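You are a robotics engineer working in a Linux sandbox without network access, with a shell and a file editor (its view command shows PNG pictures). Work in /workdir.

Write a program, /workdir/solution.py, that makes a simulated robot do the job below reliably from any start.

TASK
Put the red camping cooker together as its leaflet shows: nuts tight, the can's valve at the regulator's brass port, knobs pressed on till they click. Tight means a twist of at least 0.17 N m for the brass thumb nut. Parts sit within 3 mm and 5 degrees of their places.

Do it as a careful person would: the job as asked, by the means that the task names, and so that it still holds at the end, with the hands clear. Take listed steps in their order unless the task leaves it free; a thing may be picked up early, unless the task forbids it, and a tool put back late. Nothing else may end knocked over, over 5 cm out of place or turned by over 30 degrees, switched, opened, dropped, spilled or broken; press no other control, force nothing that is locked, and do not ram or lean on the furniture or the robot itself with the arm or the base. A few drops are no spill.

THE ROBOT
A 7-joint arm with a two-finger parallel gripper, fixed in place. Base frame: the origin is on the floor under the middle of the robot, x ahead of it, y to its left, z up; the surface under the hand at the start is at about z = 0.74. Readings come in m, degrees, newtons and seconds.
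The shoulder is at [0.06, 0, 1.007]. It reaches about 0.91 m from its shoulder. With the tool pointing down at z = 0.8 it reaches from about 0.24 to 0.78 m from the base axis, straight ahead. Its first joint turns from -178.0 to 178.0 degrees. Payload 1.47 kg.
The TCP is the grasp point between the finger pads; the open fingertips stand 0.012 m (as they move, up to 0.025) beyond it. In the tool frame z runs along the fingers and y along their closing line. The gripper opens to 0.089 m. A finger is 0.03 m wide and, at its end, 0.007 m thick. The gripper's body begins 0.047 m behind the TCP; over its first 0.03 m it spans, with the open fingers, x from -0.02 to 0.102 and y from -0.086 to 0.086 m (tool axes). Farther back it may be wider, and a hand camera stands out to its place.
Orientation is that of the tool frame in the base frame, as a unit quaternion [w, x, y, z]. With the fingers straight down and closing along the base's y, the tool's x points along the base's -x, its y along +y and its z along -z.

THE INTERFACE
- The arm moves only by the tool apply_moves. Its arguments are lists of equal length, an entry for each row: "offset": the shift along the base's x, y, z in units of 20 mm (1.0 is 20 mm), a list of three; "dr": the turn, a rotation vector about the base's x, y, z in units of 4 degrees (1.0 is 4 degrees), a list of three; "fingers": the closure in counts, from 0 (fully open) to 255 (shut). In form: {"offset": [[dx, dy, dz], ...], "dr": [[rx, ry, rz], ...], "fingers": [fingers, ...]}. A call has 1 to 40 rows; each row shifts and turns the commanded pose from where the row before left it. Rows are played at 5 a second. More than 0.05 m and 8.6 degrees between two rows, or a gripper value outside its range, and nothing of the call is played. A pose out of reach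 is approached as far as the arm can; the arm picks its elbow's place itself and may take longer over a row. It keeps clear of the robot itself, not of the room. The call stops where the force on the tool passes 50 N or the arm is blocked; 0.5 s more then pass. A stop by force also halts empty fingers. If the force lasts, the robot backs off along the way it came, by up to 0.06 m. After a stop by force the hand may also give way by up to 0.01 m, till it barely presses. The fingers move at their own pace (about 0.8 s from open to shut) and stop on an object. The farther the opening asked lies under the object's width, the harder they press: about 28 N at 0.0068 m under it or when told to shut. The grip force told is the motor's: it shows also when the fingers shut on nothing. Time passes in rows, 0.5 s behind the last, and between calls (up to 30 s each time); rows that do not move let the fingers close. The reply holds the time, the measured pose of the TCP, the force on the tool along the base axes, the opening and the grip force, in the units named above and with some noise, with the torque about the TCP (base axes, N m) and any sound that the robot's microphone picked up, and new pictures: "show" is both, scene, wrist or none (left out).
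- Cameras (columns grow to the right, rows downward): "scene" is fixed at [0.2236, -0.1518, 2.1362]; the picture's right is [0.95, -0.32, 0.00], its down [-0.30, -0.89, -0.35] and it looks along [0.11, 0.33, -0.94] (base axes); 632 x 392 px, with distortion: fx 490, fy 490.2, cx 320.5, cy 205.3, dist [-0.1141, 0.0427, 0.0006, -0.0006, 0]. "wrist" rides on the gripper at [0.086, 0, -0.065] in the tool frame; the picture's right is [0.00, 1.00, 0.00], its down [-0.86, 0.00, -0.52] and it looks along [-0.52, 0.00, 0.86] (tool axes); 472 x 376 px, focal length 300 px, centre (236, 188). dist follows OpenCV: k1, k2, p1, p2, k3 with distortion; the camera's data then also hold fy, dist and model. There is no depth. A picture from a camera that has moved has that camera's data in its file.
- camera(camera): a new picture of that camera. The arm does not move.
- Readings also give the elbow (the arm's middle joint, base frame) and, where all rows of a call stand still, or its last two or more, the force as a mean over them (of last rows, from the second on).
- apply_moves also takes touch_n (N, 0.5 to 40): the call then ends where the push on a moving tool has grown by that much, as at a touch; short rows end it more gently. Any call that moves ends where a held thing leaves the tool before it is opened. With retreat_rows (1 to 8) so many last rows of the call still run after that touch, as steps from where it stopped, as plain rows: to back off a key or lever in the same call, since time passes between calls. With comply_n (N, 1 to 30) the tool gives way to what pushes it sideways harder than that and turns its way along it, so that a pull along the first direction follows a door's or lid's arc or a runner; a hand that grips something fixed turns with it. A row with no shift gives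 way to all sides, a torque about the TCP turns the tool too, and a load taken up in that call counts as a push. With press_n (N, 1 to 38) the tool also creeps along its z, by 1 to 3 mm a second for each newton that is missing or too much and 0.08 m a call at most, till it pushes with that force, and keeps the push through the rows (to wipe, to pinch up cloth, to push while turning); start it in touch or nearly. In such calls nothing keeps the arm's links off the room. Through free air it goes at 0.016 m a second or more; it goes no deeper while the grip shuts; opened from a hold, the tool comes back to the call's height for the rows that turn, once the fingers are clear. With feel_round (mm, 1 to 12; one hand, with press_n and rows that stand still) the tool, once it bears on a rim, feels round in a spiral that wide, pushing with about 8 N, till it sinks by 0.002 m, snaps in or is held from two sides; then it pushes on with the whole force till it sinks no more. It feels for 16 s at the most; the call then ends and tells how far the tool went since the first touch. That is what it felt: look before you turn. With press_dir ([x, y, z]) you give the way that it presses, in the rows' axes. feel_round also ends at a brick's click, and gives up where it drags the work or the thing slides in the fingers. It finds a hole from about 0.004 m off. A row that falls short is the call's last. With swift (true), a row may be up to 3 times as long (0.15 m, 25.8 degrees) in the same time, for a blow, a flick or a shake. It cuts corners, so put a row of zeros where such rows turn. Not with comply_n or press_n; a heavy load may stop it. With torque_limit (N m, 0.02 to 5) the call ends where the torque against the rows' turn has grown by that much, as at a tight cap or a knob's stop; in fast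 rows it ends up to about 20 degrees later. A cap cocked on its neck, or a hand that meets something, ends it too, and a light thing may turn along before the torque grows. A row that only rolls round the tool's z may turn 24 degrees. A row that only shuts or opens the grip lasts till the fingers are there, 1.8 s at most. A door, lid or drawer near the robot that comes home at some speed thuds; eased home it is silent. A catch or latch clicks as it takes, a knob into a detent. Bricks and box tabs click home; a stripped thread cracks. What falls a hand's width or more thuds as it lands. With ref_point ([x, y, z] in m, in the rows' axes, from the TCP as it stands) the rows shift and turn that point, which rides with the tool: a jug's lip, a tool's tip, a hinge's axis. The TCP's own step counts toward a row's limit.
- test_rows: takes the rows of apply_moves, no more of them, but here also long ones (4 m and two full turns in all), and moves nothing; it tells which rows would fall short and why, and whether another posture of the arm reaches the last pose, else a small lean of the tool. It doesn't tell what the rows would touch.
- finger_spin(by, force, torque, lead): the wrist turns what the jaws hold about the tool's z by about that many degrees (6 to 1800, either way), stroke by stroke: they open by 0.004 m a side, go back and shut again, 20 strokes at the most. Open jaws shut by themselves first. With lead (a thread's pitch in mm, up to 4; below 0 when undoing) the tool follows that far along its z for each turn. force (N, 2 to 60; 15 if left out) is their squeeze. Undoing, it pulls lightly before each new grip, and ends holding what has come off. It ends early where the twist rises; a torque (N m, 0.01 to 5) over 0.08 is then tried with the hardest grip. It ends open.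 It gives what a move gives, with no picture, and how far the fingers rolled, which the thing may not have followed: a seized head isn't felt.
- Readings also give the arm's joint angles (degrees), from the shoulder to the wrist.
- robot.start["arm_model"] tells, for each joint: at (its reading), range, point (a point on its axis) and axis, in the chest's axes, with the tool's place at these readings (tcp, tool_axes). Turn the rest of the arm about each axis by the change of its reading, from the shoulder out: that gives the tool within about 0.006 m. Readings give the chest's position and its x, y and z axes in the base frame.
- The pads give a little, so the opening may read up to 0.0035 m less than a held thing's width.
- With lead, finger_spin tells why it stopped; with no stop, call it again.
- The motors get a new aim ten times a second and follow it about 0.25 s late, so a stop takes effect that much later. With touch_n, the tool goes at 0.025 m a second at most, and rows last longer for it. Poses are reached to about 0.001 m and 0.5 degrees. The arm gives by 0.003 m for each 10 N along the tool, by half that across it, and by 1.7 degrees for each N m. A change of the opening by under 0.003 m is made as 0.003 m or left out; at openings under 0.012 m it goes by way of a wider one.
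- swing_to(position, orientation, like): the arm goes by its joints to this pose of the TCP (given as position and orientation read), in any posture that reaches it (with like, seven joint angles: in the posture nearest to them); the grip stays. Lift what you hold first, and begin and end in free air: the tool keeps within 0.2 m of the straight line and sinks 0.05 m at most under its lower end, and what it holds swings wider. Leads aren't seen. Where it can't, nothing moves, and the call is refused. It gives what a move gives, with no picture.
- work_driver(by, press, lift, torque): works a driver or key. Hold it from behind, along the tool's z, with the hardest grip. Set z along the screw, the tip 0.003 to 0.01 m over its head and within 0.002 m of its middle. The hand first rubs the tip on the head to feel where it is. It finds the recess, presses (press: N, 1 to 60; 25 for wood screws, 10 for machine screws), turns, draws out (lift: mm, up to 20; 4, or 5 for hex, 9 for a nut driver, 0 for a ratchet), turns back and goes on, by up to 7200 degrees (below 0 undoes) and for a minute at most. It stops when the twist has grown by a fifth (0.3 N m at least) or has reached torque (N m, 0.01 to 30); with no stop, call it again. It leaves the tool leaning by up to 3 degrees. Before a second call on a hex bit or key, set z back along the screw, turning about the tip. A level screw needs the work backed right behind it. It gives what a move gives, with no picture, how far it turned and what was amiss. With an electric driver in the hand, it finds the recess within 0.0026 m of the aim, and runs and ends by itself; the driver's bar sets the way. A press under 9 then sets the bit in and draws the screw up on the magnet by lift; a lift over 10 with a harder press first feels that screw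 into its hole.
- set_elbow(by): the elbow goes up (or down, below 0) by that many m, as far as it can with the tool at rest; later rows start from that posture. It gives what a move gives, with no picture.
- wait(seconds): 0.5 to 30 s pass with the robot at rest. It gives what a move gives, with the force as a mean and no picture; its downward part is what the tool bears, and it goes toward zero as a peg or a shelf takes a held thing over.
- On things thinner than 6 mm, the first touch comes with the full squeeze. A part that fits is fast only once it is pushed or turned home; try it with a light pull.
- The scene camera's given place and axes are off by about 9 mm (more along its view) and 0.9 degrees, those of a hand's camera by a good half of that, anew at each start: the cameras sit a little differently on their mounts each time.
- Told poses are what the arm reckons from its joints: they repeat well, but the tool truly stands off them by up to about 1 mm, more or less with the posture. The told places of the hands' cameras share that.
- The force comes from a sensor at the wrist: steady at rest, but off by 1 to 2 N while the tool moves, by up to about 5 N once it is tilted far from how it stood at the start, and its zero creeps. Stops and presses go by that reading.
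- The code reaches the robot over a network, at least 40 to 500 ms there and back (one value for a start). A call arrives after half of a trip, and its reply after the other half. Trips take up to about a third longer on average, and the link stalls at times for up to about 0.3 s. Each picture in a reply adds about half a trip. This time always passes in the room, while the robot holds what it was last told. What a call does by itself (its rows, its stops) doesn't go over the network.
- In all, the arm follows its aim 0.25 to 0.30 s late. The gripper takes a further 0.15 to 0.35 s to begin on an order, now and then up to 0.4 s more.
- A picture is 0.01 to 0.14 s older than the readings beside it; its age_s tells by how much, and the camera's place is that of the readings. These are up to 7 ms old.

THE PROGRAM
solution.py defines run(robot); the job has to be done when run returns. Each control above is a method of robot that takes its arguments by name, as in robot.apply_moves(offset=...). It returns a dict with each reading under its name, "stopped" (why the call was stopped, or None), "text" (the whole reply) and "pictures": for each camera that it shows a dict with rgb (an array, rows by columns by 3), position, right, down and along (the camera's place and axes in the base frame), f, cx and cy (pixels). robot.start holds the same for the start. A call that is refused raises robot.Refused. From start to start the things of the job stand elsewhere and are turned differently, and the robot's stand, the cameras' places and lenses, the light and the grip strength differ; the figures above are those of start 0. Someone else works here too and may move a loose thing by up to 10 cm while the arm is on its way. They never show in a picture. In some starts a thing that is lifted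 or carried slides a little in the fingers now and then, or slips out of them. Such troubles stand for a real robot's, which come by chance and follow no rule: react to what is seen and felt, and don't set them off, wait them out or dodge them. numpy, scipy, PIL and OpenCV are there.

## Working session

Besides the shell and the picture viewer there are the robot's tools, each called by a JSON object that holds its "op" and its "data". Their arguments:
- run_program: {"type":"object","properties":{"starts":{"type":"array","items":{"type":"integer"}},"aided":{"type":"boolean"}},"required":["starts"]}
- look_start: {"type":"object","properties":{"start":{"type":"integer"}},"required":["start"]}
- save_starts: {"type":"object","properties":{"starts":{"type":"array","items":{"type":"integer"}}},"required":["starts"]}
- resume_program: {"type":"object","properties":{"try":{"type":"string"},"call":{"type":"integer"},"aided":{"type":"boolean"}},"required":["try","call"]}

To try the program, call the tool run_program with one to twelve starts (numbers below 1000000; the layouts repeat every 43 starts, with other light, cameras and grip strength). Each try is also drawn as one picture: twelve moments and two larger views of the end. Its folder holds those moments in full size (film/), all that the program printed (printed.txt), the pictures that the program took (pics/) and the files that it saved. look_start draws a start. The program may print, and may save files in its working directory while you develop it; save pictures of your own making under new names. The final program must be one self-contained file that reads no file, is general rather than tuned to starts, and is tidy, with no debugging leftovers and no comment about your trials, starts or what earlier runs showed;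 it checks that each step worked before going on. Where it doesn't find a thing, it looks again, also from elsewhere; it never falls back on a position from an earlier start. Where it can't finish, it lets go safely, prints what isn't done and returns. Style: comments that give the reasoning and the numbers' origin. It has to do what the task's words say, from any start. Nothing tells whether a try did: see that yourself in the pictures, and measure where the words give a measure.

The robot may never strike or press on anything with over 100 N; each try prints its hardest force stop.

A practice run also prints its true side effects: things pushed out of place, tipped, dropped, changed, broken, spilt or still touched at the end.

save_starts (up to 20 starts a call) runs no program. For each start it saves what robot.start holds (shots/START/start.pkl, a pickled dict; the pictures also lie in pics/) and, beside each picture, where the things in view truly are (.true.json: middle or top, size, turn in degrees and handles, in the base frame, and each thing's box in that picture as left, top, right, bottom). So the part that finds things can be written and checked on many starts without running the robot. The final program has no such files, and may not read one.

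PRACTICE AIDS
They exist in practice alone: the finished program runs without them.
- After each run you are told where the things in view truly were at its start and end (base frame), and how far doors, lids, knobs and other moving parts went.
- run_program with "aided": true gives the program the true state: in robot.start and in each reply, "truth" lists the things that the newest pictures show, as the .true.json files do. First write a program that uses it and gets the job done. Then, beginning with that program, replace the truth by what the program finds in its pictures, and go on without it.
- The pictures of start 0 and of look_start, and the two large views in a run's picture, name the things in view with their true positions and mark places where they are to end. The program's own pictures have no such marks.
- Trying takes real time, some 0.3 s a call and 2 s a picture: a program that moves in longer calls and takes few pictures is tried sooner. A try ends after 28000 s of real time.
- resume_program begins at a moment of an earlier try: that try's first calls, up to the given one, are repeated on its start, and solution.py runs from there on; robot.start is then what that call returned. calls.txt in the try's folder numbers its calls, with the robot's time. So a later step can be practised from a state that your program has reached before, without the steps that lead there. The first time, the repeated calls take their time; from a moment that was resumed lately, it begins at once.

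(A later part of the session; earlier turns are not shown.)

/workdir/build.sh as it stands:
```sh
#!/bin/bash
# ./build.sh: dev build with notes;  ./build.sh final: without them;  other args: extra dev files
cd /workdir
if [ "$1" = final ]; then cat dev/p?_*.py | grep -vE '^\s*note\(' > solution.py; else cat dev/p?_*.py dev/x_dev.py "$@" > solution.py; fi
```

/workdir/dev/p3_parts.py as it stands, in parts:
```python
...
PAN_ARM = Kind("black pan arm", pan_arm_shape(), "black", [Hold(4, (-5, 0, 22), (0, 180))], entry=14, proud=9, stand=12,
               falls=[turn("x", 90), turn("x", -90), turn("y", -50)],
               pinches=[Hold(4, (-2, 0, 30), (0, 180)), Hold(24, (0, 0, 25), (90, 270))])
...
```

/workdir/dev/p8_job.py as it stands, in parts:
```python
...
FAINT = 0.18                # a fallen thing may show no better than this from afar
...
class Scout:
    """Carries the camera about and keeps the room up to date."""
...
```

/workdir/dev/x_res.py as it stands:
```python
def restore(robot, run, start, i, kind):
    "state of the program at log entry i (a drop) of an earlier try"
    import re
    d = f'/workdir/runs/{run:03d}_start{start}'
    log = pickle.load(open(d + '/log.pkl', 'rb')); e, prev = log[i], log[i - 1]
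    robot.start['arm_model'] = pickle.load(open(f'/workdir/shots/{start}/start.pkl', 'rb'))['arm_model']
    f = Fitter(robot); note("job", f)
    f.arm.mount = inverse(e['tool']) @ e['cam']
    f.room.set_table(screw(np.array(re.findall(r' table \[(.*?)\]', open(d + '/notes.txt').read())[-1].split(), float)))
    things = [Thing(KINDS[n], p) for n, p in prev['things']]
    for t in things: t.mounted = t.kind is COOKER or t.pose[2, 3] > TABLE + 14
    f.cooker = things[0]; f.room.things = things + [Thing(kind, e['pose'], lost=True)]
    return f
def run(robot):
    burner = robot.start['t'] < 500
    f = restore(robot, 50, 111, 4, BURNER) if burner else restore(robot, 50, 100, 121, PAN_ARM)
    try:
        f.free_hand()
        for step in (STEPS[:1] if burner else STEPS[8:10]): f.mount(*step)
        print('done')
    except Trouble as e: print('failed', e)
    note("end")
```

```bash
cd /workdir; cut -c1-200 runs/054_start100/notes.txt | head -40; grep -n "def seek" -A26 dev/p8_job.py | head -5
```

```text
  t=1310 racked [31.8 50.6 91.  80.3]
  t=1310 racked [40.9 54.7 54.9 35.7]
  found pan arm holder [574.3 100.  740. ] m=0.86 
  [0] t=1340 refit black pan arm d=[-0.4  0.5 -0.   0.3  0.6 -0.1] f=0.68 gap=88.3 T[ 0.6  0.2 -0.1] tilt0/1 yaw1
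  [1] t=1363 refit black pan arm d=[-0.9  0.9 -0.1 -0.1  0.6  0.5] f=0.63 gap=88.3 T[ 0.9 -0.4  0. ] tilt0/1 yaw1
  t=1363 propped black pan arm 0.51 T[ 2.7  2.9 -0.3] tilt0/9 yaw2 0.63
  found black pan arm [532.6 134.4 749.2] m=0.74 T[-0.1  0.2 -0.5] tilt51/50 yaw0
  [2] t=1423 refit black pan arm d=[-0.8 -0.2  0.  -0.  -0.1 -0.2] f=0.77 gap=88.3 T[ 0.6  0.4 -0.5] tilt51/50 yaw1
  t=1423 way black pan arm 1 0 0.32 1.00 False
  [3] t=1436 refit black pan arm d=[-0.2  0.1 -0.4 -0.  -0.   0.2] f=0.84 gap=17.3 T[0.8 0.2 0.3] tilt0/1 yaw1
  [4] t=1441 refit black pan arm d=[ 0.2  0.1 -0.   0.  -0.  -0.1] f=0.89 gap=17.3 T[0.6 0.1 0.3] tilt0/1 yaw1
  [5] t=1441 refit black pan arm d=[-0.1 -0.   0.1  0.  -0.   0. ] f=0.83 gap=17.3 T[0.7 0.1 0.2] tilt0/1 yaw1
  [6] t=1444 held black pan arm d=[-0.2 -0.1 -0.   0.1 -0.  -0.2] f=0.00 gap=4.0 T[-0.2  0.3  0.2] tilt0/1 yaw0
  [7] t=1453 held black pan arm d=[ 0.  0.  0. -0. -0.  0.] f=0.00 gap=4.0 T[0.1 0.8 0.2] tilt1/0 yaw1
  [8] t=1453 refit red camping cooker d=[-0.1 -0.  -0.1  0.   0.   0. ] f=0.85 gap=4.0 T[ 0.1  1.4 -0.2] tilt0/0 yaw0
  [9] t=1456 held black pan arm d=[ 0.  0.  0. -0.  0.  0.] f=0.00 gap=4.0 T[-0.4  0.5  0.1] tilt0/1 yaw0
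  [10] t=1456 refit red camping cooker d=[ 0.   0.1 -0.1  0.  -0.   0. ] f=0.84 gap=4.0 T[ 0.1  1.4 -0.1] tilt0/0 yaw0
  t=1462 lowered [-0.1 -0.  -0.2] [-1.1  0.7  2. ] 
  [11] t=1470 refit red camping cooker d=[-0.3  0.4 -0.1  0.   0.  -0. ] f=0.83 gap=12.7 T[ 0.3  0.9 -0. ] tilt0/0 yaw0
  [12] t=1470 refit black pan arm d=[-0.3  0.2 -0.2 -0.4  1.  -0.3] f=0.86 gap=12.7 T[ 0.2 -0.2  0.4] tilt0/1 yaw0
  t=1470 sits black pan arm [ 0.3  0.  -0.1  1.   0.3 -0.3] 0.86
  t=1470 way black pan arm 1 0 0.48 0.32 False
  [13] t=1481 refit black pan arm d=[ 0.5  0.1  1.4  0.   0.  -0.3] f=0.82 gap=16.8 T[-0.7 -0.5 -1.4] tilt0/1 yaw1
  [14] t=1487 refit black pan arm d=[-0.1  0.  -0.  -0.  -0.   0.1] f=0.81 gap=16.8 T[-0.6 -0.5 -1.4] tilt0/1 yaw1
  [15] t=1487 refit black pan arm d=[-0.   0.1  0.2 -0.   0.  -0. ] f=0.82 gap=16.8 T[-0.6 -0.6 -1.6] tilt0/1 yaw1
  [16] t=1489 held black pan arm d=[ 0.  -0.   0.  -0.2  0.2 -0.2] f=0.00 gap=4.0 T[ 0.3 -0.7 -1.5] tilt1/1 yaw1
  [17] t=1500 held black pan arm d=[ 0.  0.  0.  0. -0. -0.] f=0.00 gap=4.0 T[-0.7 -0.3 -1.6] tilt0/0 yaw1
  [18] t=1500 refit red camping cooker d=[ 0.3 -1.4  0.2  0.   0.  -0. ] f=0.85 gap=4.0 T[-0.   2.3 -0.2] tilt0/0 yaw0
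  [19] t=1502 held black pan arm d=[ 0.  0.  0.  0. -0. -0.] f=0.00 gap=4.0 T[-0.6 -0.  -1.1] tilt0/1 yaw0
  [20] t=1502 refit red camping cooker d=[ 0.2 -0.2 -0.4 -0.   0.  -0. ] f=0.92 gap=4.0 T[-0.2  2.5  0.1] tilt0/0 yaw0
  t=1508 lowered [0.  0.5 2.2] [ 0.1  1.1 -0.5] stopped in row 17: the force on the tool changed by as much 
  [21] t=1516 refit red camping cooker d=[0.3 0.2 0.5 0.  0.  0. ] f=0.84 gap=12.7 T[-0.5  2.3 -0.3] tilt0/0 yaw0
  [22] t=1516 refit black pan arm d=[-0.2  0.4 -0.6  1.1 -0.3 -0.4] f=0.74 gap=12.7 T[-0.9  0.   0.7] tilt0/1 yaw1
  t=1516 sits black pan arm [ 0.4  0.1 -0.5 -1.1  0.3 -0.4] 0.74
t=1516 cpu 51.913794051
253:    def seek(self, kind):
254-        """A loose thing of this kind.  One that is lost is sought round its last place, then everywhere."""
255-        for attempt in range(4):
256-            due = [t for t in self.room.things if t.kind is kind and not t.mounted]
257-            lost = [t for t in due if t.lost]
```

```bash
cd /workdir; sed -i 's/STEPS\[8:10\]/STEPS[8:11]/' dev/x_res.py; cat >> dev/x_res.py <<'EOF'
_so = Scout.single_out
Scout.single_out = lambda self, kind, sightings: _so(self, kind, [s for s in sightings if s[1] == FAINT] if kind is PAN_ARM else sightings)
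EOF
./build.sh dev/x_res.py
```

```text
(no output)
```

{"op": "resume_program", "data": {"try": "050_start100", "call": 556, "aided": true}}

```text
start 100: the program ran to its end; ended at 1589 s after 155 calls; force stops 0; side effects: none; picture: runs/055_start100/film.png
truly, at the start (base frame, m): red camping cooker middle [0.54, 0.377, 0.784], turned -42.0 degrees; burner body middle [0.471, 0.599, 0.767], turned -178.0 degrees; brass flame ring middle [0.302, 0.307, 0.749], turned -46.0 degrees; black burner top middle [0.356, 0.217, 0.748], turned -6.0 degrees; steel drip plate middle [0.216, 0.472, 0.748], turned 70.0 degrees; wind guard ring middle [0.369, 0.691, 0.754], turned 147.0 degrees; black pan arm middle [0.526, 0.062, 0.774], turned -46.0 degrees; black pan arm middle [0.556, 0.091, 0.774], turned -46.0 degrees; black pan arm middle [0.586, 0.12, 0.774], turned -46.0 degrees; black pan arm middle [0.617, 0.149, 0.774], turned -46.0 degrees; gas regulator middle [0.731, 0.026, 0.767], turned -41.0 degrees; slim butane can middle [0.835, 0.142, 0.771], turned -13.0 degrees; red bay cover middle [0.74, 0.245, 0.753], turned -41.0 degrees; brass thumb nut middle [0.513, 0.172, 0.751], turned 42.0 degrees; brass thumb nut middle [0.425, 0.146, 0.751], turned 29.0 degrees; black gas knob middle [0.575, -0.021, 0.75], turned -57.0 degrees
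truly, at the end (base frame, m): red camping cooker middle [0.54, 0.377, 0.784], turned -43.0 degrees; burner body middle [0.519, 0.42, 0.797], turned 149.0 degrees; brass flame ring middle [0.52, 0.42, 0.826], turned -157.0 degrees; black burner top middle [0.521, 0.42, 0.837], turned -49.0 degrees; steel drip plate middle [0.519, 0.419, 0.824], turned -42.0 degrees; wind guard ring middle [0.52, 0.42, 0.833], turned 149.0 degrees; black pan arm middle [0.585, 0.422, 0.841], turned 2.0 degrees; black pan arm middle [0.523, 0.354, 0.841], turned -88.0 degrees; black pan arm middle [0.517, 0.485, 0.841], turned 92.0 degrees; black pan arm middle [0.454, 0.416, 0.841], turned -178.0 degrees; gas regulator middle [0.731, 0.026, 0.767], turned -41.0 degrees; slim butane can middle [0.835, 0.142, 0.771], turned -13.0 degrees; red bay cover middle [0.74, 0.245, 0.753], turned -41.0 degrees; brass thumb nut middle [0.573, 0.37, 0.83], turned 164.0 degrees; brass thumb nut middle [0.465, 0.469, 0.83], turned 50.0 degrees; black gas knob middle [0.575, -0.021, 0.75], turned -57.0 degrees
done
```

```bash
cd /workdir; cut -c1-200 runs/055_start100/notes.txt | grep -v "camping cooker" | head -60
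```

```text
  t=1310 racked [40.9 61.  56.1 33.5]
  t=1310 racked [31.2 50.3 91.6 78.7]
  found pan arm holder [575.5  98.9 740. ] m=0.85 
  [0] t=1339 refit black pan arm d=[-0.4  1.1  0.2  0.6  0.4 -0.1] f=0.61 gap=88.3 T[ 0.6 -0.2 -0.4] tilt0/1 yaw1
  t=1339 propped black pan arm 0.45 T[ -1.4 -19.3   6.7] tilt0/25 yaw7 0.61
  [1] t=1385 refit black pan arm d=[-0.4  1.6 -0.2  1.   0.5  0.4] f=0.70 gap=88.3 T[ 0.4 -0.7 -0.1] tilt0/1 yaw1
  found black pan arm [534.7 173.9 742. ] m=0.18 T[-6.2  1.1  9. ] tilt51/90 yaw-43
  [2] t=1423 refit black pan arm d=[ 2.4  3.3 -1.1 -0.1  1.5  0.7] f=0.28 gap=88.3 T[-18.7   4.2   9.3] tilt51/89 yaw4
  t=1423 propped black pan arm 0.82 T[0.6 0.6 0.4] tilt51/50 yaw1 0.28
  t=1423 way black pan arm 1 0 0.32 1.00 False
  [3] t=1461 refit black pan arm d=[ 0.  -0.2 -0.3 -0.   0.   0.2] f=0.84 gap=17.3 T[ 0.6  0.  -0.1] tilt0/1 yaw1
  [4] t=1467 refit black pan arm d=[ 0.2  0.  -0.  -0.  -0.  -0.1] f=0.88 gap=17.3 T[ 0.4 -0.  -0.1] tilt0/1 yaw1
  [5] t=1467 refit black pan arm d=[-0.1  0.   0.  -0.  -0.   0. ] f=0.86 gap=17.3 T[ 0.5 -0.  -0.1] tilt0/1 yaw1
  [6] t=1469 held black pan arm d=[ 0.2  0.3 -0.  -0.   0.1  0.4] f=0.00 gap=4.0 T[ 0.4 -0.2 -0.1] tilt0/1 yaw1
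  [7] t=1479 held black pan arm d=[ 0.  0.  0. -0.  0. -0.] f=0.00 gap=4.0 T[-0.3 -0.2 -0. ] tilt1/0 yaw-0
  [9] t=1481 held black pan arm d=[ 0.  0.  0. -0.  0. -0.] f=0.00 gap=4.0 T[ 0.1  0.3 -0.1] tilt1/0 yaw0
  t=1487 lowered [-0.2  0.8  0.2] [-1.2  0.4  2.2] 
  [12] t=1495 refit black pan arm d=[ 1.   0.7 -0.2 -0.4 -0.5 -0.3] f=0.85 gap=12.7 T[-0.6  0.4  0.4] tilt0/1 yaw0
  t=1495 sits black pan arm [ 0.9 -0.7 -0.1 -0.5  0.4 -0.3] 0.85
  t=1495 way black pan arm 1 0 0.49 0.32 False
  [13] t=1506 refit black pan arm d=[ 0.1  0.3  0.7 -0.   0.  -0.4] f=0.82 gap=16.8 T[ 0.2 -1.1 -0.8] tilt0/1 yaw1
  [14] t=1512 refit black pan arm d=[ 0.1  0.2 -0.  -0.   0.   0. ] f=0.86 gap=16.8 T[ 0.1 -1.3 -0.8] tilt0/1 yaw1
  [15] t=1512 refit black pan arm d=[-0.  -0.   0.1 -0.   0.   0.1] f=0.80 gap=16.8 T[ 0.2 -1.2 -0.9] tilt0/1 yaw1
  [16] t=1514 held black pan arm d=[ 0.1  0.   0.  -0.1  0.  -0.5] f=0.00 gap=4.0 T[-0.  -0.4 -0.9] tilt0/1 yaw-0
  [17] t=1525 held black pan arm d=[ 0.  0.  0. -0. -0. -0.] f=0.00 gap=4.0 T[-0.6 -0.6 -0.7] tilt1/0 yaw0
  [19] t=1527 held black pan arm d=[ 0.  0.  0. -0. -0.  0.] f=0.00 gap=4.0 T[-0.7  0.1 -1.1] tilt1/0 yaw1
  t=1533 lowered [0.5 0.6 1.2] [ 0.3  1.3 -0.2] stopped in row 17: the force on the tool changed by as much 
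  [22] t=1541 refit black pan arm d=[-0.5 -1.2 -0.4 -1.  -0.1 -1. ] f=0.75 gap=12.7 T[-0.7  1.   0.5] tilt0/1 yaw1
  t=1541 sits black pan arm [ 0.6  1.  -0.4  1.   0.1 -1. ] 0.75
  t=1541 way black pan arm 26 24 0.40 0.83 False
  [23] t=1555 refit black pan arm d=[ 0.2 -0.1  0.8 -0.   0.  -0.8] f=0.81 gap=16.8 T[ 0.1  0.4 -0.4] tilt51/50 yaw1
  [24] t=1560 refit black pan arm d=[0.2 0.1 0.  0.  0.  0.5] f=0.81 gap=16.8 T[ 0.1  0.5 -0.4] tilt51/50 yaw1
  [25] t=1560 refit black pan arm d=[ 0.1  0.   0.1 -0.   0.   0. ] f=0.83 gap=16.8 T[-0.   0.5 -0.5] tilt51/50 yaw1
  [26] t=1562 held black pan arm d=[-0.3 -0.3  0.  -0.1  0.1 -0.5] f=0.00 gap=4.0 T[ 0.1  0.7 -0.5] tilt51/50 yaw0
  [27] t=1571 held black pan arm d=[ 0.  0.  0. -0. -0.  0.] f=0.00 gap=4.0 T[0.2 0.6 0.3] tilt0/0 yaw0
  [29] t=1574 held black pan arm d=[ 0.  0.  0. -0. -0. -0.] f=0.00 gap=4.0 T[ 0.1 -0.6  0.1] tilt1/1 yaw0
  t=1580 lowered [ 0.4 -0.8 -0.3] [ 0.   1.  -0.1] stopped in row 17: the force on the tool changed by as much 
  [32] t=1588 refit black pan arm d=[ 0.7  0.4 -0.9  0.7 -0.1 -0.5] f=0.78 gap=12.7 T[-0.5 -1.1  0.8] tilt0/1 yaw1
  t=1588 sits black pan arm [-0.1  0.8 -0.8  0.1  0.7 -0.6] 0.78
t=1588 cpu 74.360903375
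```

```bash
cd /workdir; ./build.sh; cat tools/sum.sh; cat tools/ev.py
```

```text
#!/bin/bash
# sum.sh RUN: unusual events per start
for d in /workdir/runs/$(printf %03d $1)_start*; do echo "== ${d##*_} $(tail -1 $d/notes.txt) minfound $(grep ' sits ' $d/notes.txt | awk '{print $NF}' | sort | head -1)"; grep -E "TROUBLE|SEATED|early|DROPPED|SHIFTED" $d/notes.txt | sed -E 's/ +/ /g; s/-0\. /0. /g; s/; the commanded pose is now the measured one//; s/stopped in row [0-9]+: //' | cut -c1-${2:-130} | head -${3:-8}; done
"""true offsets of the parts from their seats, from the last aided sighting"""
import sys,glob,pickle,numpy as np,collections
exec(open('/workdir/tools/dv.py').read())
exec(open('/workdir/dev/x_dev.py').read())
W={COOKER:np.eye(4)}; SEATS=collections.defaultdict(list)
for k,h,s in STEPS: W[k]=W[h]@s; SEATS[k.name].append(W[k])
ALL=collections.defaultdict(list)
for r in sys.argv[1:]:
  for f in sorted(glob.glob(f'/workdir/runs/{int(r):03d}_start*/log.pkl')):
    log=pickle.load(open(f,'rb')); last={}
    for e in log:
        ck=[t for t in e['truth'] if t['name']==COOKER.name]
        if not ck or e['what']=='drop': continue
        own=e['pose'] if e['name']==COOKER.name else [p for n,p in e['things'] if n==COOKER.name][0]
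        yaw=ck[0]['yaw']+np.clip(wrap(heading(own[:3,0])-ck[0]['yaw']),-.5,.5)
        C=upright(*(1000*np.array(ck[0]['centre'][:2])),TABLE,yaw)
        for t in e['truth']:
            if t['name'] not in SEATS: continue
            k=KINDS[t['name']]; p=carry(inverse(C),1000*np.array(t['centre']))
            d=[p-carry(s,MID[k]) for s in SEATS[k.name]]; i=int(np.argmin([np.linalg.norm(x) for x in d]))
            if np.linalg.norm(d[i])<12:
                s=SEATS[k.name][i]
                last[k.name,i]=(s[:3,:3].T@d[i],t.get('tilt') or 0,wrap(t['yaw']-ck[0]['yaw']-heading(s[:3,0]),180) if k.alike is not ROUND else 0)
    out=[]
    if os.environ.get('K'): print(f.split('/')[-2],[v[0] for (n,i),v in last.items() if os.environ['K'] in n],[l.split('[')[1][:18] for l in open(f.replace('log.pkl','notes.txt')) if ' sits ' in l and os.environ['K'] in l]);continue
    for (n,i),(d,tilt,yaw) in last.items():
        if n==CAN.name: tilt=90-tilt
        ALL[n].append(np.r_[d,tilt,yaw])
        if np.linalg.norm(d)>2.2 or abs(tilt)>3 or abs(yaw)>3: out.append(f'{n}{i} {d} tilt{tilt} yaw{yaw:.0f}')
    print(f.split('/')[-2],len(last),'; '.join(out))
for n,v in ALL.items():
    v=np.array(v); print(f'{n:20s}',len(v),'mean',v.mean(0),'sd',v.std(0),'max',np.abs(v).max(0))
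```

{"op": "run_program", "data": {"starts": [112,113,114,115,116,117,118,119,120,121,122,123], "aided": true}}

```text
start 112: the program ran to its end; ended at 1298 s after 652 calls; force stops 0; side effects: none; picture: runs/056_start112/film.png
truly, at the start (base frame, m): red camping cooker middle [0.505, -0.07, 0.784], turned -90.0 degrees; burner body middle [0.675, 0.203, 0.767], turned -78.0 degrees; brass flame ring middle [0.545, 0.188, 0.749], turned 170.0 degrees; black burner top middle [0.281, -0.025, 0.748], turned 30.0 degrees; steel drip plate middle [0.367, 0.221, 0.748], turned -29.0 degrees; wind guard ring middle [0.596, 0.312, 0.754], turned 153.0 degrees; black pan arm middle [0.313, -0.285, 0.774], turned -97.0 degrees; black pan arm middle [0.354, -0.29, 0.774], turned -97.0 degrees; black pan arm middle [0.396, -0.295, 0.774], turned -97.0 degrees; black pan arm middle [0.438, -0.3, 0.774], turned -97.0 degrees; gas regulator middle [0.35, -0.486, 0.767], turned 63.0 degrees; slim butane can middle [0.543, -0.403, 0.771], turned -96.0 degrees; red bay cover middle [0.599, -0.298, 0.753], turned -90.0 degrees; brass thumb nut middle [0.252, -0.134, 0.751], turned -51.0 degrees; brass thumb nut middle [0.346, -0.388, 0.751], turned 79.0 degrees; black gas knob middle [0.413, -0.426, 0.75], turned -113.0 degrees
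truly, at the end (base frame, m): red camping cooker middle [0.505, -0.07, 0.784], turned -90.0 degrees; burner body middle [0.522, -0.025, 0.797], turned -96.0 degrees; black burner top middle [0.522, -0.025, 0.837], turned 120.0 degrees; steel drip plate middle [0.522, -0.025, 0.824], turned -90.0 degrees; wind guard ring middle [0.521, -0.024, 0.833], turned 74.0 degrees; black pan arm middle [0.568, -0.071, 0.841], turned -45.0 degrees; black pan arm middle [0.568, 0.021, 0.841], turned 45.0 degrees; black pan arm middle [0.476, 0.021, 0.841], turned 136.0 degrees; black pan arm middle [0.476, -0.071, 0.841], turned -135.0 degrees; red bay cover middle [0.526, -0.17, 0.822], turned -90.0 degrees; brass thumb nut middle [0.522, 0.048, 0.83], turned -37.0 degrees; brass thumb nut middle [0.522, -0.098, 0.83], turned 116.0 degrees; black gas knob middle [0.409, -0.17, 0.826], turned -97.0 degrees; orange spark button middle [0.409, 0.03, 0.825], turned -24.0 degrees; blue lock knob middle [0.409, -0.09, 0.828], turned -118.0 degrees; pan arm holder middle [0.376, -0.291, 0.752], turned -94.0 degrees
The cooker is put together.

start 113: the program ran to its end; ended at 1314 s after 588 calls; force stops 0; side effects: none; picture: runs/056_start113/film.png
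truly, at the start (base frame, m): red camping cooker middle [0.542, -0.072, 0.784], turned -90.0 degrees; burner body middle [0.588, 0.156, 0.767], turned -52.0 degrees; brass flame ring middle [0.35, 0.073, 0.749], turned 87.0 degrees; black burner top middle [0.356, -0.018, 0.748], turned 25.0 degrees; steel drip plate middle [0.391, 0.239, 0.748], turned -91.0 degrees; wind guard ring middle [0.644, 0.3, 0.754], turned -59.0 degrees; black pan arm middle [0.276, -0.288, 0.774], turned -89.0 degrees; black pan arm middle [0.318, -0.287, 0.774], turned -89.0 degrees; black pan arm middle [0.36, -0.286, 0.774], turned -89.0 degrees; black pan arm middle [0.402, -0.285, 0.774], turned -89.0 degrees; gas regulator middle [0.293, -0.431, 0.767], turned -1.0 degrees; slim butane can middle [0.561, -0.428, 0.771], turned -85.0 degrees; red bay cover middle [0.632, -0.313, 0.753], turned -87.0 degrees; brass thumb nut middle [0.393, -0.105, 0.751], turned 112.0 degrees; brass thumb nut middle [0.293, -0.087, 0.751], turned 176.0 degrees; black gas knob middle [0.467, -0.265, 0.75], turned -23.0 degrees
truly, at the end (base frame, m): red camping cooker middle [0.542, -0.072, 0.784], turned -89.0 degrees; steel drip plate middle [0.56, -0.026, 0.824], turned -89.0 degrees; black pan arm middle [0.515, -0.073, 0.841], turned -134.0 degrees; red bay cover middle [0.564, -0.171, 0.822], turned -89.0 degrees; brass thumb nut middle [0.56, -0.1, 0.83], turned -97.0 degrees; black gas knob middle [0.448, -0.173, 0.826], turned 38.0 degrees; blue lock knob middle [0.447, -0.093, 0.828], turned -37.0 degrees; pan arm holder middle [0.339, -0.289, 0.752], turned -89.0 degrees; cooker leaflet middle [0.777, 0.0, 0.873], turned -91.0 degrees; cartridge rest middle [0.57, -0.427, 0.746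], turned -85.0 degrees
The cooker is put together.

start 114: the program ran to its end; ended at 1472 s after 568 calls; force stops 0; side effects: none; picture: runs/056_start114/film.png
truly, at the start (base frame, m): red camping cooker middle [0.475, 0.382, 0.784], turned 135.0 degrees; burner body middle [0.234, 0.673, 0.767], turned 131.0 degrees; brass flame ring middle [0.274, 0.338, 0.749], turned -139.0 degrees; black burner top middle [0.333, 0.274, 0.748], turned 102.0 degrees; steel drip plate middle [0.152, 0.462, 0.748], turned 81.0 degrees; wind guard ring middle [0.357, 0.573, 0.754], turned 133.0 degrees; black pan arm middle [0.463, 0.064, 0.774], turned -45.0 degrees; black pan arm middle [0.492, 0.093, 0.774], turned -45.0 degrees; black pan arm middle [0.522, 0.123, 0.774], turned -45.0 degrees; black pan arm middle [0.552, 0.153, 0.774], turned -45.0 degrees; gas regulator middle [0.532, -0.046, 0.767], turned 46.0 degrees; slim butane can middle [0.707, 0.127, 0.771], turned -39.0 degrees; red bay cover middle [0.651, 0.258, 0.753], turned -41.0 degrees; brass thumb nut middle [0.432, 0.188, 0.751], turned -10.0 degrees; brass thumb nut middle [0.307, 0.164, 0.751], turned -39.0 degrees; black gas knob middle [0.581, 0.067, 0.75], turned -163.0 degrees
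truly, at the end (base frame, m): red camping cooker middle [0.475, 0.382, 0.784], turned 135.0 degrees; burner body middle [0.494, 0.338, 0.797], turned -125.0 degrees; brass flame ring middle [0.494, 0.337, 0.826], turned -49.0 degrees; black burner top middle [0.494, 0.338, 0.837], turned -48.0 degrees; steel drip plate middle [0.494, 0.338, 0.824], turned -45.0 degrees; wind guard ring middle [0.494, 0.339, 0.833], turned 58.0 degrees; black pan arm middle [0.429, 0.339, 0.841], turned 180.0 degrees; black pan arm middle [0.493, 0.274, 0.841], turned -91.0 degrees; black pan arm middle [0.559, 0.338, 0.841], turned -1.0 degrees; black pan arm middle [0.495, 0.403, 0.841], turned 89.0 degrees; red bay cover middle [0.391, 0.439, 0.822], turned -46.0 degrees; brass thumb nut middle [0.545, 0.286, 0.83], turned 116.0 degrees; brass thumb nut middle [0.443, 0.39, 0.83], turned -38.0 degrees; black gas knob middle [0.473, 0.52, 0.826], turned -117.0 degrees; orange spark button middle [0.613, 0.378, 0.825], turned -138.0 degrees; blue lock knob middle [0.529, 0.463, 0.828], turned -13.0 degrees
The cooker is put together.

start 115: the program ran to its end; ended at 1293 s after 568 calls; force stops 0; side effects: none; picture: runs/056_start115/film.png
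truly, at the start (base frame, m): red camping cooker middle [0.475, 0.423, 0.784], turned -45.0 degrees; burner body middle [0.361, 0.645, 0.767], turned -18.0 degrees; brass flame ring middle [0.225, 0.344, 0.749], turned -74.0 degrees; black burner top middle [0.326, 0.275, 0.748], turned -31.0 degrees; steel drip plate middle [0.138, 0.507, 0.748], turned -46.0 degrees; wind guard ring middle [0.262, 0.704, 0.754], turned 112.0 degrees; black pan arm middle [0.457, 0.103, 0.774], turned -40.0 degrees; black pan arm middle [0.484, 0.135, 0.774], turned -40.0 degrees; black pan arm middle [0.511, 0.167, 0.774], turned -40.0 degrees; black pan arm middle [0.538, 0.2, 0.774], turned -40.0 degrees; gas regulator middle [0.52, 0.04, 0.767], turned 9.0 degrees; slim butane can middle [0.709, 0.163, 0.771], turned -34.0 degrees; red bay cover middle [0.685, 0.32, 0.753], turned -54.0 degrees; brass thumb nut middle [0.419, 0.216, 0.751], turned -86.0 degrees; brass thumb nut middle [0.358, 0.183, 0.751], turned -19.0 degrees; black gas knob middle [0.617, 0.085, 0.75], turned 29.0 degrees
truly, at the end (base frame, m): red camping cooker middle [0.475, 0.424, 0.784], turned -45.0 degrees; burner body middle [0.455, 0.467, 0.797], turned -32.0 degrees; black burner top middle [0.455, 0.468, 0.837], turned -120.0 degrees; steel drip plate middle [0.455, 0.469, 0.824], turned -44.0 degrees; wind guard ring middle [0.455, 0.469, 0.833], turned -8.0 degrees; black pan arm middle [0.52, 0.469, 0.841], turned 0.0 degrees; black pan arm middle [0.454, 0.534, 0.841], turned 90.0 degrees; black pan arm middle [0.39, 0.468, 0.841], turned -180.0 degrees; black pan arm middle [0.456, 0.404, 0.841], turned -90.0 degrees; red bay cover middle [0.56, 0.369, 0.822], turned -45.0 degrees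; brass thumb nut middle [0.403, 0.518, 0.83], turned -67.0 degrees; brass thumb nut middle [0.507, 0.416, 0.83], turned -17.0 degrees; black gas knob middle [0.479, 0.285, 0.826], turned 60.0 degrees; orange spark button middle [0.336, 0.425, 0.825], turned -21.0 degrees; blue lock knob middle [0.422, 0.341, 0.828], turned -112.0 degrees; pan arm holder middle [0.5, 0.15, 0.752], turned -40.0 degrees
The cooker is put together.

start 116: the program ran to its end; ended at 1205 s after 561 calls; force stops 0; side effects: none; picture: runs/056_start116/film.png
truly, at the start (base frame, m): red camping cooker middle [0.51, -0.033, 0.784], turned -91.0 degrees; burner body middle [0.634, 0.158, 0.767], turned 90.0 degrees; brass flame ring middle [0.343, 0.093, 0.749], turned -91.0 degrees; black burner top middle [0.285, -0.007, 0.748], turned -6.0 degrees; steel drip plate middle [0.4, 0.257, 0.748], turned -8.0 degrees; wind guard ring middle [0.596, 0.329, 0.754], turned 143.0 degrees; black pan arm middle [0.322, -0.232, 0.774], turned -90.0 degrees; black pan arm middle [0.364, -0.232, 0.774], turned -90.0 degrees; black pan arm middle [0.406, -0.232, 0.774], turned -90.0 degrees; black pan arm middle [0.448, -0.232, 0.774], turned -90.0 degrees; gas regulator middle [0.302, -0.341, 0.767], turned 125.0 degrees; slim butane can middle [0.61, -0.379, 0.771], turned -90.0 degrees; red bay cover middle [0.595, -0.261, 0.753], turned -89.0 degrees; brass thumb nut middle [0.35, -0.122, 0.751], turned -155.0 degrees; brass thumb nut middle [0.282, -0.149, 0.751], turned 30.0 degrees; black gas knob middle [0.434, -0.359, 0.75], turned -87.0 degrees
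truly, at the end (base frame, m): red camping cooker middle [0.51, -0.032, 0.784], turned -91.0 degrees; burner body middle [0.528, 0.013, 0.797], turned 59.0 degrees; black burner top middle [0.528, 0.013, 0.837], turned -157.0 degrees; steel drip plate middle [0.528, 0.013, 0.824], turned -91.0 degrees; wind guard ring middle [0.529, 0.012, 0.833], turned -159.0 degrees; black pan arm middle [0.574, -0.034, 0.841], turned -46.0 degrees; black pan arm middle [0.575, 0.059, 0.841], turned 44.0 degrees; black pan arm middle [0.483, 0.059, 0.841], turned 134.0 degrees; black pan arm middle [0.482, -0.033, 0.841], turned -136.0 degrees; red bay cover middle [0.53, -0.132, 0.822], turned -91.0 degrees; brass thumb nut middle [0.527, -0.06, 0.83], turned -8.0 degrees; brass thumb nut middle [0.528, 0.086, 0.83], turned 64.0 degrees; black gas knob middle [0.413, -0.131, 0.826], turned -58.0 degrees; orange spark button middle [0.415, 0.069, 0.825], turned -162.0 degrees; blue lock knob middle [0.414, -0.051, 0.828], turned -23.0 degrees; pan arm holder middle [0.385, -0.235, 0.752], turned -90.0 degrees
The cooker is put together.

start 117: the program ran to its end; ended at 1348 s after 678 calls; force stops 0; side effects: none; picture: runs/056_start117/film.png
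truly, at the start (base frame, m): red camping cooker middle [0.502, 0.067, 0.784], turned -90.0 degrees; burner body middle [0.669, 0.208, 0.767], turned -1.0 degrees; brass flame ring middle [0.595, 0.439, 0.749], turned -93.0 degrees; black burner top middle [0.325, 0.12, 0.748], turned -39.0 degrees; steel drip plate middle [0.37, 0.352, 0.748], turned 86.0 degrees; wind guard ring middle [0.605, 0.325, 0.754], turned -31.0 degrees; black pan arm middle [0.322, -0.132, 0.774], turned -90.0 degrees; black pan arm middle [0.364, -0.132, 0.774], turned -90.0 degrees; black pan arm middle [0.406, -0.132, 0.774], turned -90.0 degrees; black pan arm middle [0.448, -0.132, 0.774], turned -90.0 degrees; gas regulator middle [0.3, -0.224, 0.767], turned 115.0 degrees; slim butane can middle [0.525, -0.249, 0.771], turned -87.0 degrees; red bay cover middle [0.599, -0.148, 0.753], turned -90.0 degrees; brass thumb nut middle [0.317, 0.028, 0.751], turned -72.0 degrees; brass thumb nut middle [0.286, -0.052, 0.751], turned 55.0 degrees; black gas knob middle [0.405, -0.219, 0.75], turned -173.0 degrees
truly, at the end (base frame, m): red camping cooker middle [0.502, 0.067, 0.784], turned -90.0 degrees; burner body middle [0.519, 0.112, 0.797], turned 0.0 degrees; black burner top middle [0.519, 0.112, 0.837], turned 171.0 degrees; steel drip plate middle [0.519, 0.112, 0.824], turned 90.0 degrees; wind guard ring middle [0.519, 0.112, 0.833], turned -15.0 degrees; black pan arm middle [0.566, 0.067, 0.841], turned -45.0 degrees; black pan arm middle [0.565, 0.158, 0.841], turned 45.0 degrees; black pan arm middle [0.473, 0.157, 0.841], turned 135.0 degrees; black pan arm middle [0.474, 0.065, 0.841], turned -135.0 degrees; red bay cover middle [0.523, -0.033, 0.822], turned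 -90.0 degrees; brass thumb nut middle [0.518, 0.185, 0.83], turned -55.0 degrees; brass thumb nut middle [0.519, 0.039, 0.83], turned 72.0 degrees; black gas knob middle [0.407, -0.033, 0.826], turned -148.0 degrees; orange spark button middle [0.405, 0.167, 0.825], turned -48.0 degrees; blue lock knob middle [0.406, 0.047, 0.828], turned 84.0 degrees; pan arm holder middle [0.385, -0.135, 0.752], turned -90.0 degrees
The cooker is put together.

start 118: the program ran to its end; ended at 82 s after 57 calls; force stops 0; side effects: none; picture: runs/056_start118/film.png
truly, at the start (base frame, m): red camping cooker middle [0.488, 0.013, 0.784], turned -90.0 degrees; burner body middle [0.655, 0.086, 0.767], turned -14.0 degrees; brass flame ring middle [0.296, 0.11, 0.749], turned -48.0 degrees; black burner top middle [0.291, 0.003, 0.748], turned 102.0 degrees; steel drip plate middle [0.368, 0.28, 0.748], turned -96.0 degrees; wind guard ring middle [0.609, 0.28, 0.754], turned 128.0 degrees; black pan arm middle [0.334, -0.233, 0.774], turned -81.0 degrees; black pan arm middle [0.375, -0.226, 0.774], turned -81.0 degrees; black pan arm middle [0.416, -0.22, 0.774], turned -81.0 degrees; black pan arm middle [0.458, -0.213, 0.774], turned -81.0 degrees; gas regulator middle [0.326, -0.395, 0.767], turned -16.0 degrees; slim butane can middle [0.596, -0.37, 0.771], turned -97.0 degrees; red bay cover middle [0.603, -0.243, 0.753], turned -88.0 degrees; brass thumb nut middle [0.31, -0.097, 0.751], turned -60.0 degrees; brass thumb nut middle [0.26, -0.089, 0.751], turned 81.0 degrees; black gas knob middle [0.428, -0.373, 0.75], turned -94.0 degrees
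truly, at the end (base frame, m): red camping cooker middle [0.488, 0.013, 0.784], turned -90.0 degrees; burner body middle [0.655, 0.086, 0.767], turned -14.0 degrees; brass flame ring middle [0.296, 0.11, 0.749], turned -48.0 degrees; black burner top middle [0.291, 0.003, 0.748], turned 102.0 degrees; steel drip plate middle [0.368, 0.28, 0.748], turned -96.0 degrees; wind guard ring middle [0.609, 0.28, 0.754], turned 128.0 degrees; black pan arm middle [0.334, -0.233, 0.774], turned -81.0 degrees; black pan arm middle [0.375, -0.226, 0.774], turned -81.0 degrees; black pan arm middle [0.416, -0.22, 0.774], turned -81.0 degrees; black pan arm middle [0.458, -0.213, 0.774], turned -81.0 degrees; gas regulator middle [0.326, -0.395, 0.767], turned -16.0 degrees; slim butane can middle [0.596, -0.37, 0.771], turned -97.0 degrees; red bay cover middle [0.603, -0.243, 0.753], turned -88.0 degrees; brass thumb nut middle [0.31, -0.097, 0.751], turned -60.0 degrees; brass thumb nut middle [0.26, -0.089, 0.751], turned 81.0 degrees; black gas knob middle [0.428, -0.373, 0.75], turned -94.0 degrees
Stopped because the edges of the table were not found. Not done: burner body, steel drip plate, brass thumb nut, brass thumb nut, brass flame ring, black burner top, wind guard ring, black pan arm, black pan arm, black pan arm, black pan arm, gas regulator, slim butane can, red bay cover, orange spark button, blue lock knob, black gas knob

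start 119: the program ran to its end; ended at 1216 s after 564 calls; force stops 0; side effects: none; picture: runs/056_start119/film.png
truly, at the start (base frame, m): red camping cooker middle [0.552, -0.064, 0.784], turned -84.0 degrees; burner body middle [0.542, 0.182, 0.767], turned -104.0 degrees; brass flame ring middle [0.356, 0.065, 0.749], turned -98.0 degrees; black burner top middle [0.301, -0.043, 0.748], turned -68.0 degrees; steel drip plate middle [0.366, 0.233, 0.748], turned 159.0 degrees; wind guard ring middle [0.657, 0.263, 0.754], turned -79.0 degrees; black pan arm middle [0.326, -0.281, 0.774], turned -86.0 degrees; black pan arm middle [0.368, -0.278, 0.774], turned -86.0 degrees; black pan arm middle [0.41, -0.274, 0.774], turned -86.0 degrees; black pan arm middle [0.452, -0.271, 0.774], turned -86.0 degrees; gas regulator middle [0.309, -0.415, 0.767], turned 115.0 degrees; slim butane can middle [0.534, -0.468, 0.771], turned -84.0 degrees; red bay cover middle [0.592, -0.326, 0.753], turned -86.0 degrees; brass thumb nut middle [0.318, -0.193, 0.751], turned -103.0 degrees; brass thumb nut middle [0.27, -0.192, 0.751], turned 122.0 degrees; black gas knob middle [0.367, -0.433, 0.75], turned -170.0 degrees
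truly, at the end (base frame, m): red camping cooker middle [0.552, -0.063, 0.784], turned -84.0 degrees; burner body middle [0.565, -0.017, 0.797], turned -128.0 degrees; black burner top middle [0.566, -0.017, 0.837], turned 13.0 degrees; steel drip plate middle [0.565, -0.016, 0.824], turned 96.0 degrees; wind guard ring middle [0.565, -0.016, 0.833], turned -115.0 degrees; black pan arm middle [0.607, 0.035, 0.841], turned 51.0 degrees; black pan arm middle [0.515, 0.026, 0.841], turned 141.0 degrees; black pan arm middle [0.523, -0.066, 0.841], turned -129.0 degrees; red bay cover middle [0.583, -0.16, 0.822], turned -84.0 degrees; brass thumb nut middle [0.557, 0.056, 0.83], turned -77.0 degrees; black gas knob middle [0.467, -0.172, 0.826], turned -135.0 degrees; orange spark button middle [0.447, 0.027, 0.825], turned 127.0 degrees; blue lock knob middle [0.459, -0.093, 0.828], turned -158.0 degrees; pan arm holder middle [0.39, -0.279, 0.752], turned -85.0 degrees; cooker leaflet middle [0.817, -0.075, 0.873], turned -92.0 degrees; cartridge rest middle [0.543, -0.468, 0.746], turned -84.0 degrees
The cooker is put together.

start 120: the program ran to its end; ended at 1182 s after 571 calls; force stops 0; side effects: none; picture: runs/056_start120/film.png
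truly, at the start (base frame, m): red camping cooker middle [0.376, 0.396, 0.784], turned -46.0 degrees; burner body middle [0.307, 0.677, 0.767], turned 43.0 degrees; brass flame ring middle [0.238, 0.535, 0.749], turned 37.0 degrees; black burner top middle [0.17, 0.349, 0.748], turned -19.0 degrees; steel drip plate middle [0.024, 0.531, 0.748], turned -135.0 degrees; wind guard ring middle [0.239, 0.784, 0.754], turned 113.0 degrees; black pan arm middle [0.394, 0.126, 0.774], turned -43.0 degrees; black pan arm middle [0.423, 0.157, 0.774], turned -43.0 degrees; black pan arm middle [0.451, 0.187, 0.774], turned -43.0 degrees; black pan arm middle [0.48, 0.218, 0.774], turned -43.0 degrees; gas regulator middle [0.452, 0.064, 0.767], turned 142.0 degrees; slim butane can middle [0.658, 0.236, 0.771], turned -42.0 degrees; red bay cover middle [0.599, 0.319, 0.753], turned -45.0 degrees; brass thumb nut middle [0.237, 0.239, 0.751], turned -173.0 degrees; brass thumb nut middle [0.322, 0.24, 0.751], turned -52.0 degrees; black gas knob middle [0.497, 0.097, 0.75], turned -61.0 degrees
truly, at the end (base frame, m): red camping cooker middle [0.376, 0.396, 0.784], turned -46.0 degrees; burner body middle [0.357, 0.44, 0.797], turned 27.0 degrees; black burner top middle [0.358, 0.44, 0.837], turned -154.0 degrees; steel drip plate middle [0.358, 0.44, 0.824], turned 134.0 degrees; wind guard ring middle [0.358, 0.44, 0.833], turned 37.0 degrees; black pan arm middle [0.423, 0.439, 0.841], turned -1.0 degrees; black pan arm middle [0.359, 0.506, 0.841], turned 89.0 degrees; black pan arm middle [0.293, 0.441, 0.841], turned 179.0 degrees; black pan arm middle [0.357, 0.375, 0.841], turned -91.0 degrees; red bay cover middle [0.46, 0.341, 0.822], turned -46.0 degrees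; brass thumb nut middle [0.306, 0.492, 0.83], turned 175.0 degrees; brass thumb nut middle [0.408, 0.388, 0.83], turned -64.0 degrees; black gas knob middle [0.377, 0.257, 0.826], turned -31.0 degrees; orange spark button middle [0.238, 0.4, 0.825], turned -7.0 degrees; blue lock knob middle [0.321, 0.315, 0.828], turned -102.0 degrees; pan arm holder middle [0.438, 0.169, 0.752], turned -43.0 degrees
The cooker is put together.

start 121: the program ran to its end; ended at 1478 s after 628 calls; force stops 0; side effects: none; picture: runs/056_start121/film.png
truly, at the start (base frame, m): red camping cooker middle [0.481, 0.464, 0.784], turned -50.0 degrees; burner body middle [0.269, 0.667, 0.767], turned -66.0 degrees; brass flame ring middle [0.291, 0.373, 0.749], turned -136.0 degrees; black burner top middle [0.426, 0.232, 0.748], turned -105.0 degrees; steel drip plate middle [0.135, 0.557, 0.748], turned 139.0 degrees; wind guard ring middle [0.385, 0.764, 0.754], turned -100.0 degrees; black pan arm middle [0.498, 0.17, 0.774], turned -45.0 degrees; black pan arm middle [0.528, 0.199, 0.774], turned -45.0 degrees; black pan arm middle [0.557, 0.229, 0.774], turned -45.0 degrees; black pan arm middle [0.587, 0.259, 0.774], turned -45.0 degrees; gas regulator middle [0.617, 0.057, 0.767], turned 55.0 degrees; slim butane can middle [0.722, 0.211, 0.771], turned -53.0 degrees; red bay cover middle [0.699, 0.352, 0.753], turned -50.0 degrees; brass thumb nut middle [0.368, 0.288, 0.751], turned 11.0 degrees; brass thumb nut middle [0.459, 0.132, 0.751], turned 162.0 degrees; black gas knob middle [0.652, 0.11, 0.75], turned -157.0 degrees
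truly, at the end (base frame, m): red camping cooker middle [0.481, 0.464, 0.784], turned -50.0 degrees; burner body middle [0.466, 0.51, 0.797], turned -86.0 degrees; black burner top middle [0.466, 0.51, 0.837], turned -64.0 degrees; steel drip plate middle [0.466, 0.51, 0.824], turned 130.0 degrees; wind guard ring middle [0.466, 0.509, 0.833], turned -153.0 degrees; black pan arm middle [0.531, 0.504, 0.841], turned -5.0 degrees; black pan arm middle [0.472, 0.574, 0.841], turned 85.0 degrees; black pan arm middle [0.402, 0.515, 0.841], turned 175.0 degrees; black pan arm middle [0.461, 0.444, 0.841], turned -95.0 degrees; red bay cover middle [0.561, 0.402, 0.822], turned -50.0 degrees; brass thumb nut middle [0.419, 0.566, 0.83], turned 11.0 degrees; brass thumb nut middle [0.512, 0.454, 0.83], turned 174.0 degrees; black gas knob middle [0.472, 0.326, 0.826], turned -132.0 degrees; blue lock knob middle [0.421, 0.387, 0.828], turned -153.0 degrees; pan arm holder middle [0.544, 0.212, 0.752], turned -45.0 degrees
The cooker is put together.

start 122: the program ran to its end; ended at 1289 s after 601 calls; force stops 0; side effects: none; picture: runs/056_start122/film.png
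truly, at the start (base frame, m): red camping cooker middle [0.505, -0.07, 0.784], turned -90.0 degrees; burner body middle [0.673, -0.136, 0.767], turned -133.0 degrees; brass flame ring middle [0.3, 0.059, 0.749], turned -124.0 degrees; black burner top middle [0.313, -0.031, 0.748], turned -97.0 degrees; steel drip plate middle [0.369, 0.232, 0.748], turned -112.0 degrees; wind guard ring middle [0.577, 0.166, 0.754], turned -162.0 degrees; black pan arm middle [0.303, -0.271, 0.774], turned -89.0 degrees; black pan arm middle [0.345, -0.27, 0.774], turned -89.0 degrees; black pan arm middle [0.387, -0.27, 0.774], turned -89.0 degrees; black pan arm middle [0.429, -0.27, 0.774], turned -89.0 degrees; gas regulator middle [0.303, -0.394, 0.767], turned 5.0 degrees; slim butane can middle [0.519, -0.394, 0.771], turned -91.0 degrees; red bay cover middle [0.604, -0.29, 0.753], turned -92.0 degrees; brass thumb nut middle [0.262, -0.16, 0.751], turned 80.0 degrees; brass thumb nut middle [0.341, -0.142, 0.751], turned -103.0 degrees; black gas knob middle [0.372, -0.414, 0.75], turned -111.0 degrees
truly, at the end (base frame, m): red camping cooker middle [0.505, -0.07, 0.784], turned -90.0 degrees; burner body middle [0.522, -0.024, 0.797], turned -103.0 degrees; black burner top middle [0.522, -0.025, 0.837], turned 38.0 degrees; steel drip plate middle [0.522, -0.025, 0.824], turned -89.0 degrees; wind guard ring middle [0.522, -0.025, 0.833], turned -176.0 degrees; black pan arm middle [0.568, 0.022, 0.841], turned 45.0 degrees; black pan arm middle [0.476, 0.02, 0.841], turned 135.0 degrees; black pan arm middle [0.476, -0.071, 0.841], turned -134.0 degrees; red bay cover middle [0.526, -0.169, 0.822], turned -90.0 degrees; brass thumb nut middle [0.522, -0.098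, 0.83], turned 98.0 degrees; brass thumb nut middle [0.521, 0.048, 0.83], turned 50.0 degrees; black gas knob middle [0.409, -0.17, 0.826], turned -81.0 degrees; orange spark button middle [0.408, 0.03, 0.825], turned 84.0 degrees; blue lock knob middle [0.409, -0.09, 0.828], turned -46.0 degrees; pan arm holder middle [0.366, -0.273, 0.752], turned -90.0 degrees; cartridge rest middle [0.528, -0.394, 0.746], turned -91.0 degrees
The cooker is put together.

start 123: the program ran to its end; ended at 1429 s after 617 calls; force stops 0; side effects: none; picture: runs/056_start123/film.png
truly, at the start (base frame, m): red camping cooker middle [0.505, -0.12, 0.784], turned -90.0 degrees; burner body middle [0.672, 0.066, 0.767], turned 103.0 degrees; brass flame ring middle [0.293, -0.008, 0.749], turned 48.0 degrees; black burner top middle [0.32, -0.095, 0.748], turned -90.0 degrees; steel drip plate middle [0.38, 0.173, 0.748], turned -93.0 degrees; wind guard ring middle [0.568, 0.184, 0.754], turned -41.0 degrees; black pan arm middle [0.31, -0.334, 0.774], turned -94.0 degrees; black pan arm middle [0.352, -0.336, 0.774], turned -94.0 degrees; black pan arm middle [0.394, -0.339, 0.774], turned -94.0 degrees; black pan arm middle [0.436, -0.342, 0.774], turned -94.0 degrees; gas regulator middle [0.299, -0.523, 0.767], turned 67.0 degrees; slim butane can middle [0.607, -0.453, 0.771], turned -98.0 degrees; red bay cover middle [0.615, -0.327, 0.753], turned -91.0 degrees; brass thumb nut middle [0.278, -0.165, 0.751], turned 62.0 degrees; brass thumb nut middle [0.251, -0.328, 0.751], turned 30.0 degrees; black gas knob middle [0.369, -0.425, 0.75], turned -100.0 degrees
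truly, at the end (base frame, m): red camping cooker middle [0.505, -0.12, 0.784], turned -90.0 degrees; burner body middle [0.522, -0.075, 0.797], turned 88.0 degrees; black burner top middle [0.522, -0.075, 0.837], turned 45.0 degrees; steel drip plate middle [0.522, -0.075, 0.824], turned -90.0 degrees; wind guard ring middle [0.523, -0.074, 0.833], turned -72.0 degrees; black pan arm middle [0.569, -0.121, 0.841], turned -45.0 degrees; black pan arm middle [0.569, -0.028, 0.841], turned 45.0 degrees; black pan arm middle [0.477, -0.029, 0.841], turned 135.0 degrees; black pan arm middle [0.476, -0.12, 0.841], turned -135.0 degrees; red bay cover middle [0.526, -0.22, 0.822], turned -90.0 degrees; brass thumb nut middle [0.522, -0.002, 0.83], turned 79.0 degrees; brass thumb nut middle [0.522, -0.148, 0.83], turned 59.0 degrees; black gas knob middle [0.409, -0.22, 0.826], turned -40.0 degrees; orange spark button middle [0.409, -0.02, 0.825], turned 1.0 degrees; blue lock knob middle [0.409, -0.14, 0.828], turned -85.0 degrees; pan arm holder middle [0.372, -0.34, 0.752], turned -94.0 degrees
The cooker is put together.
```

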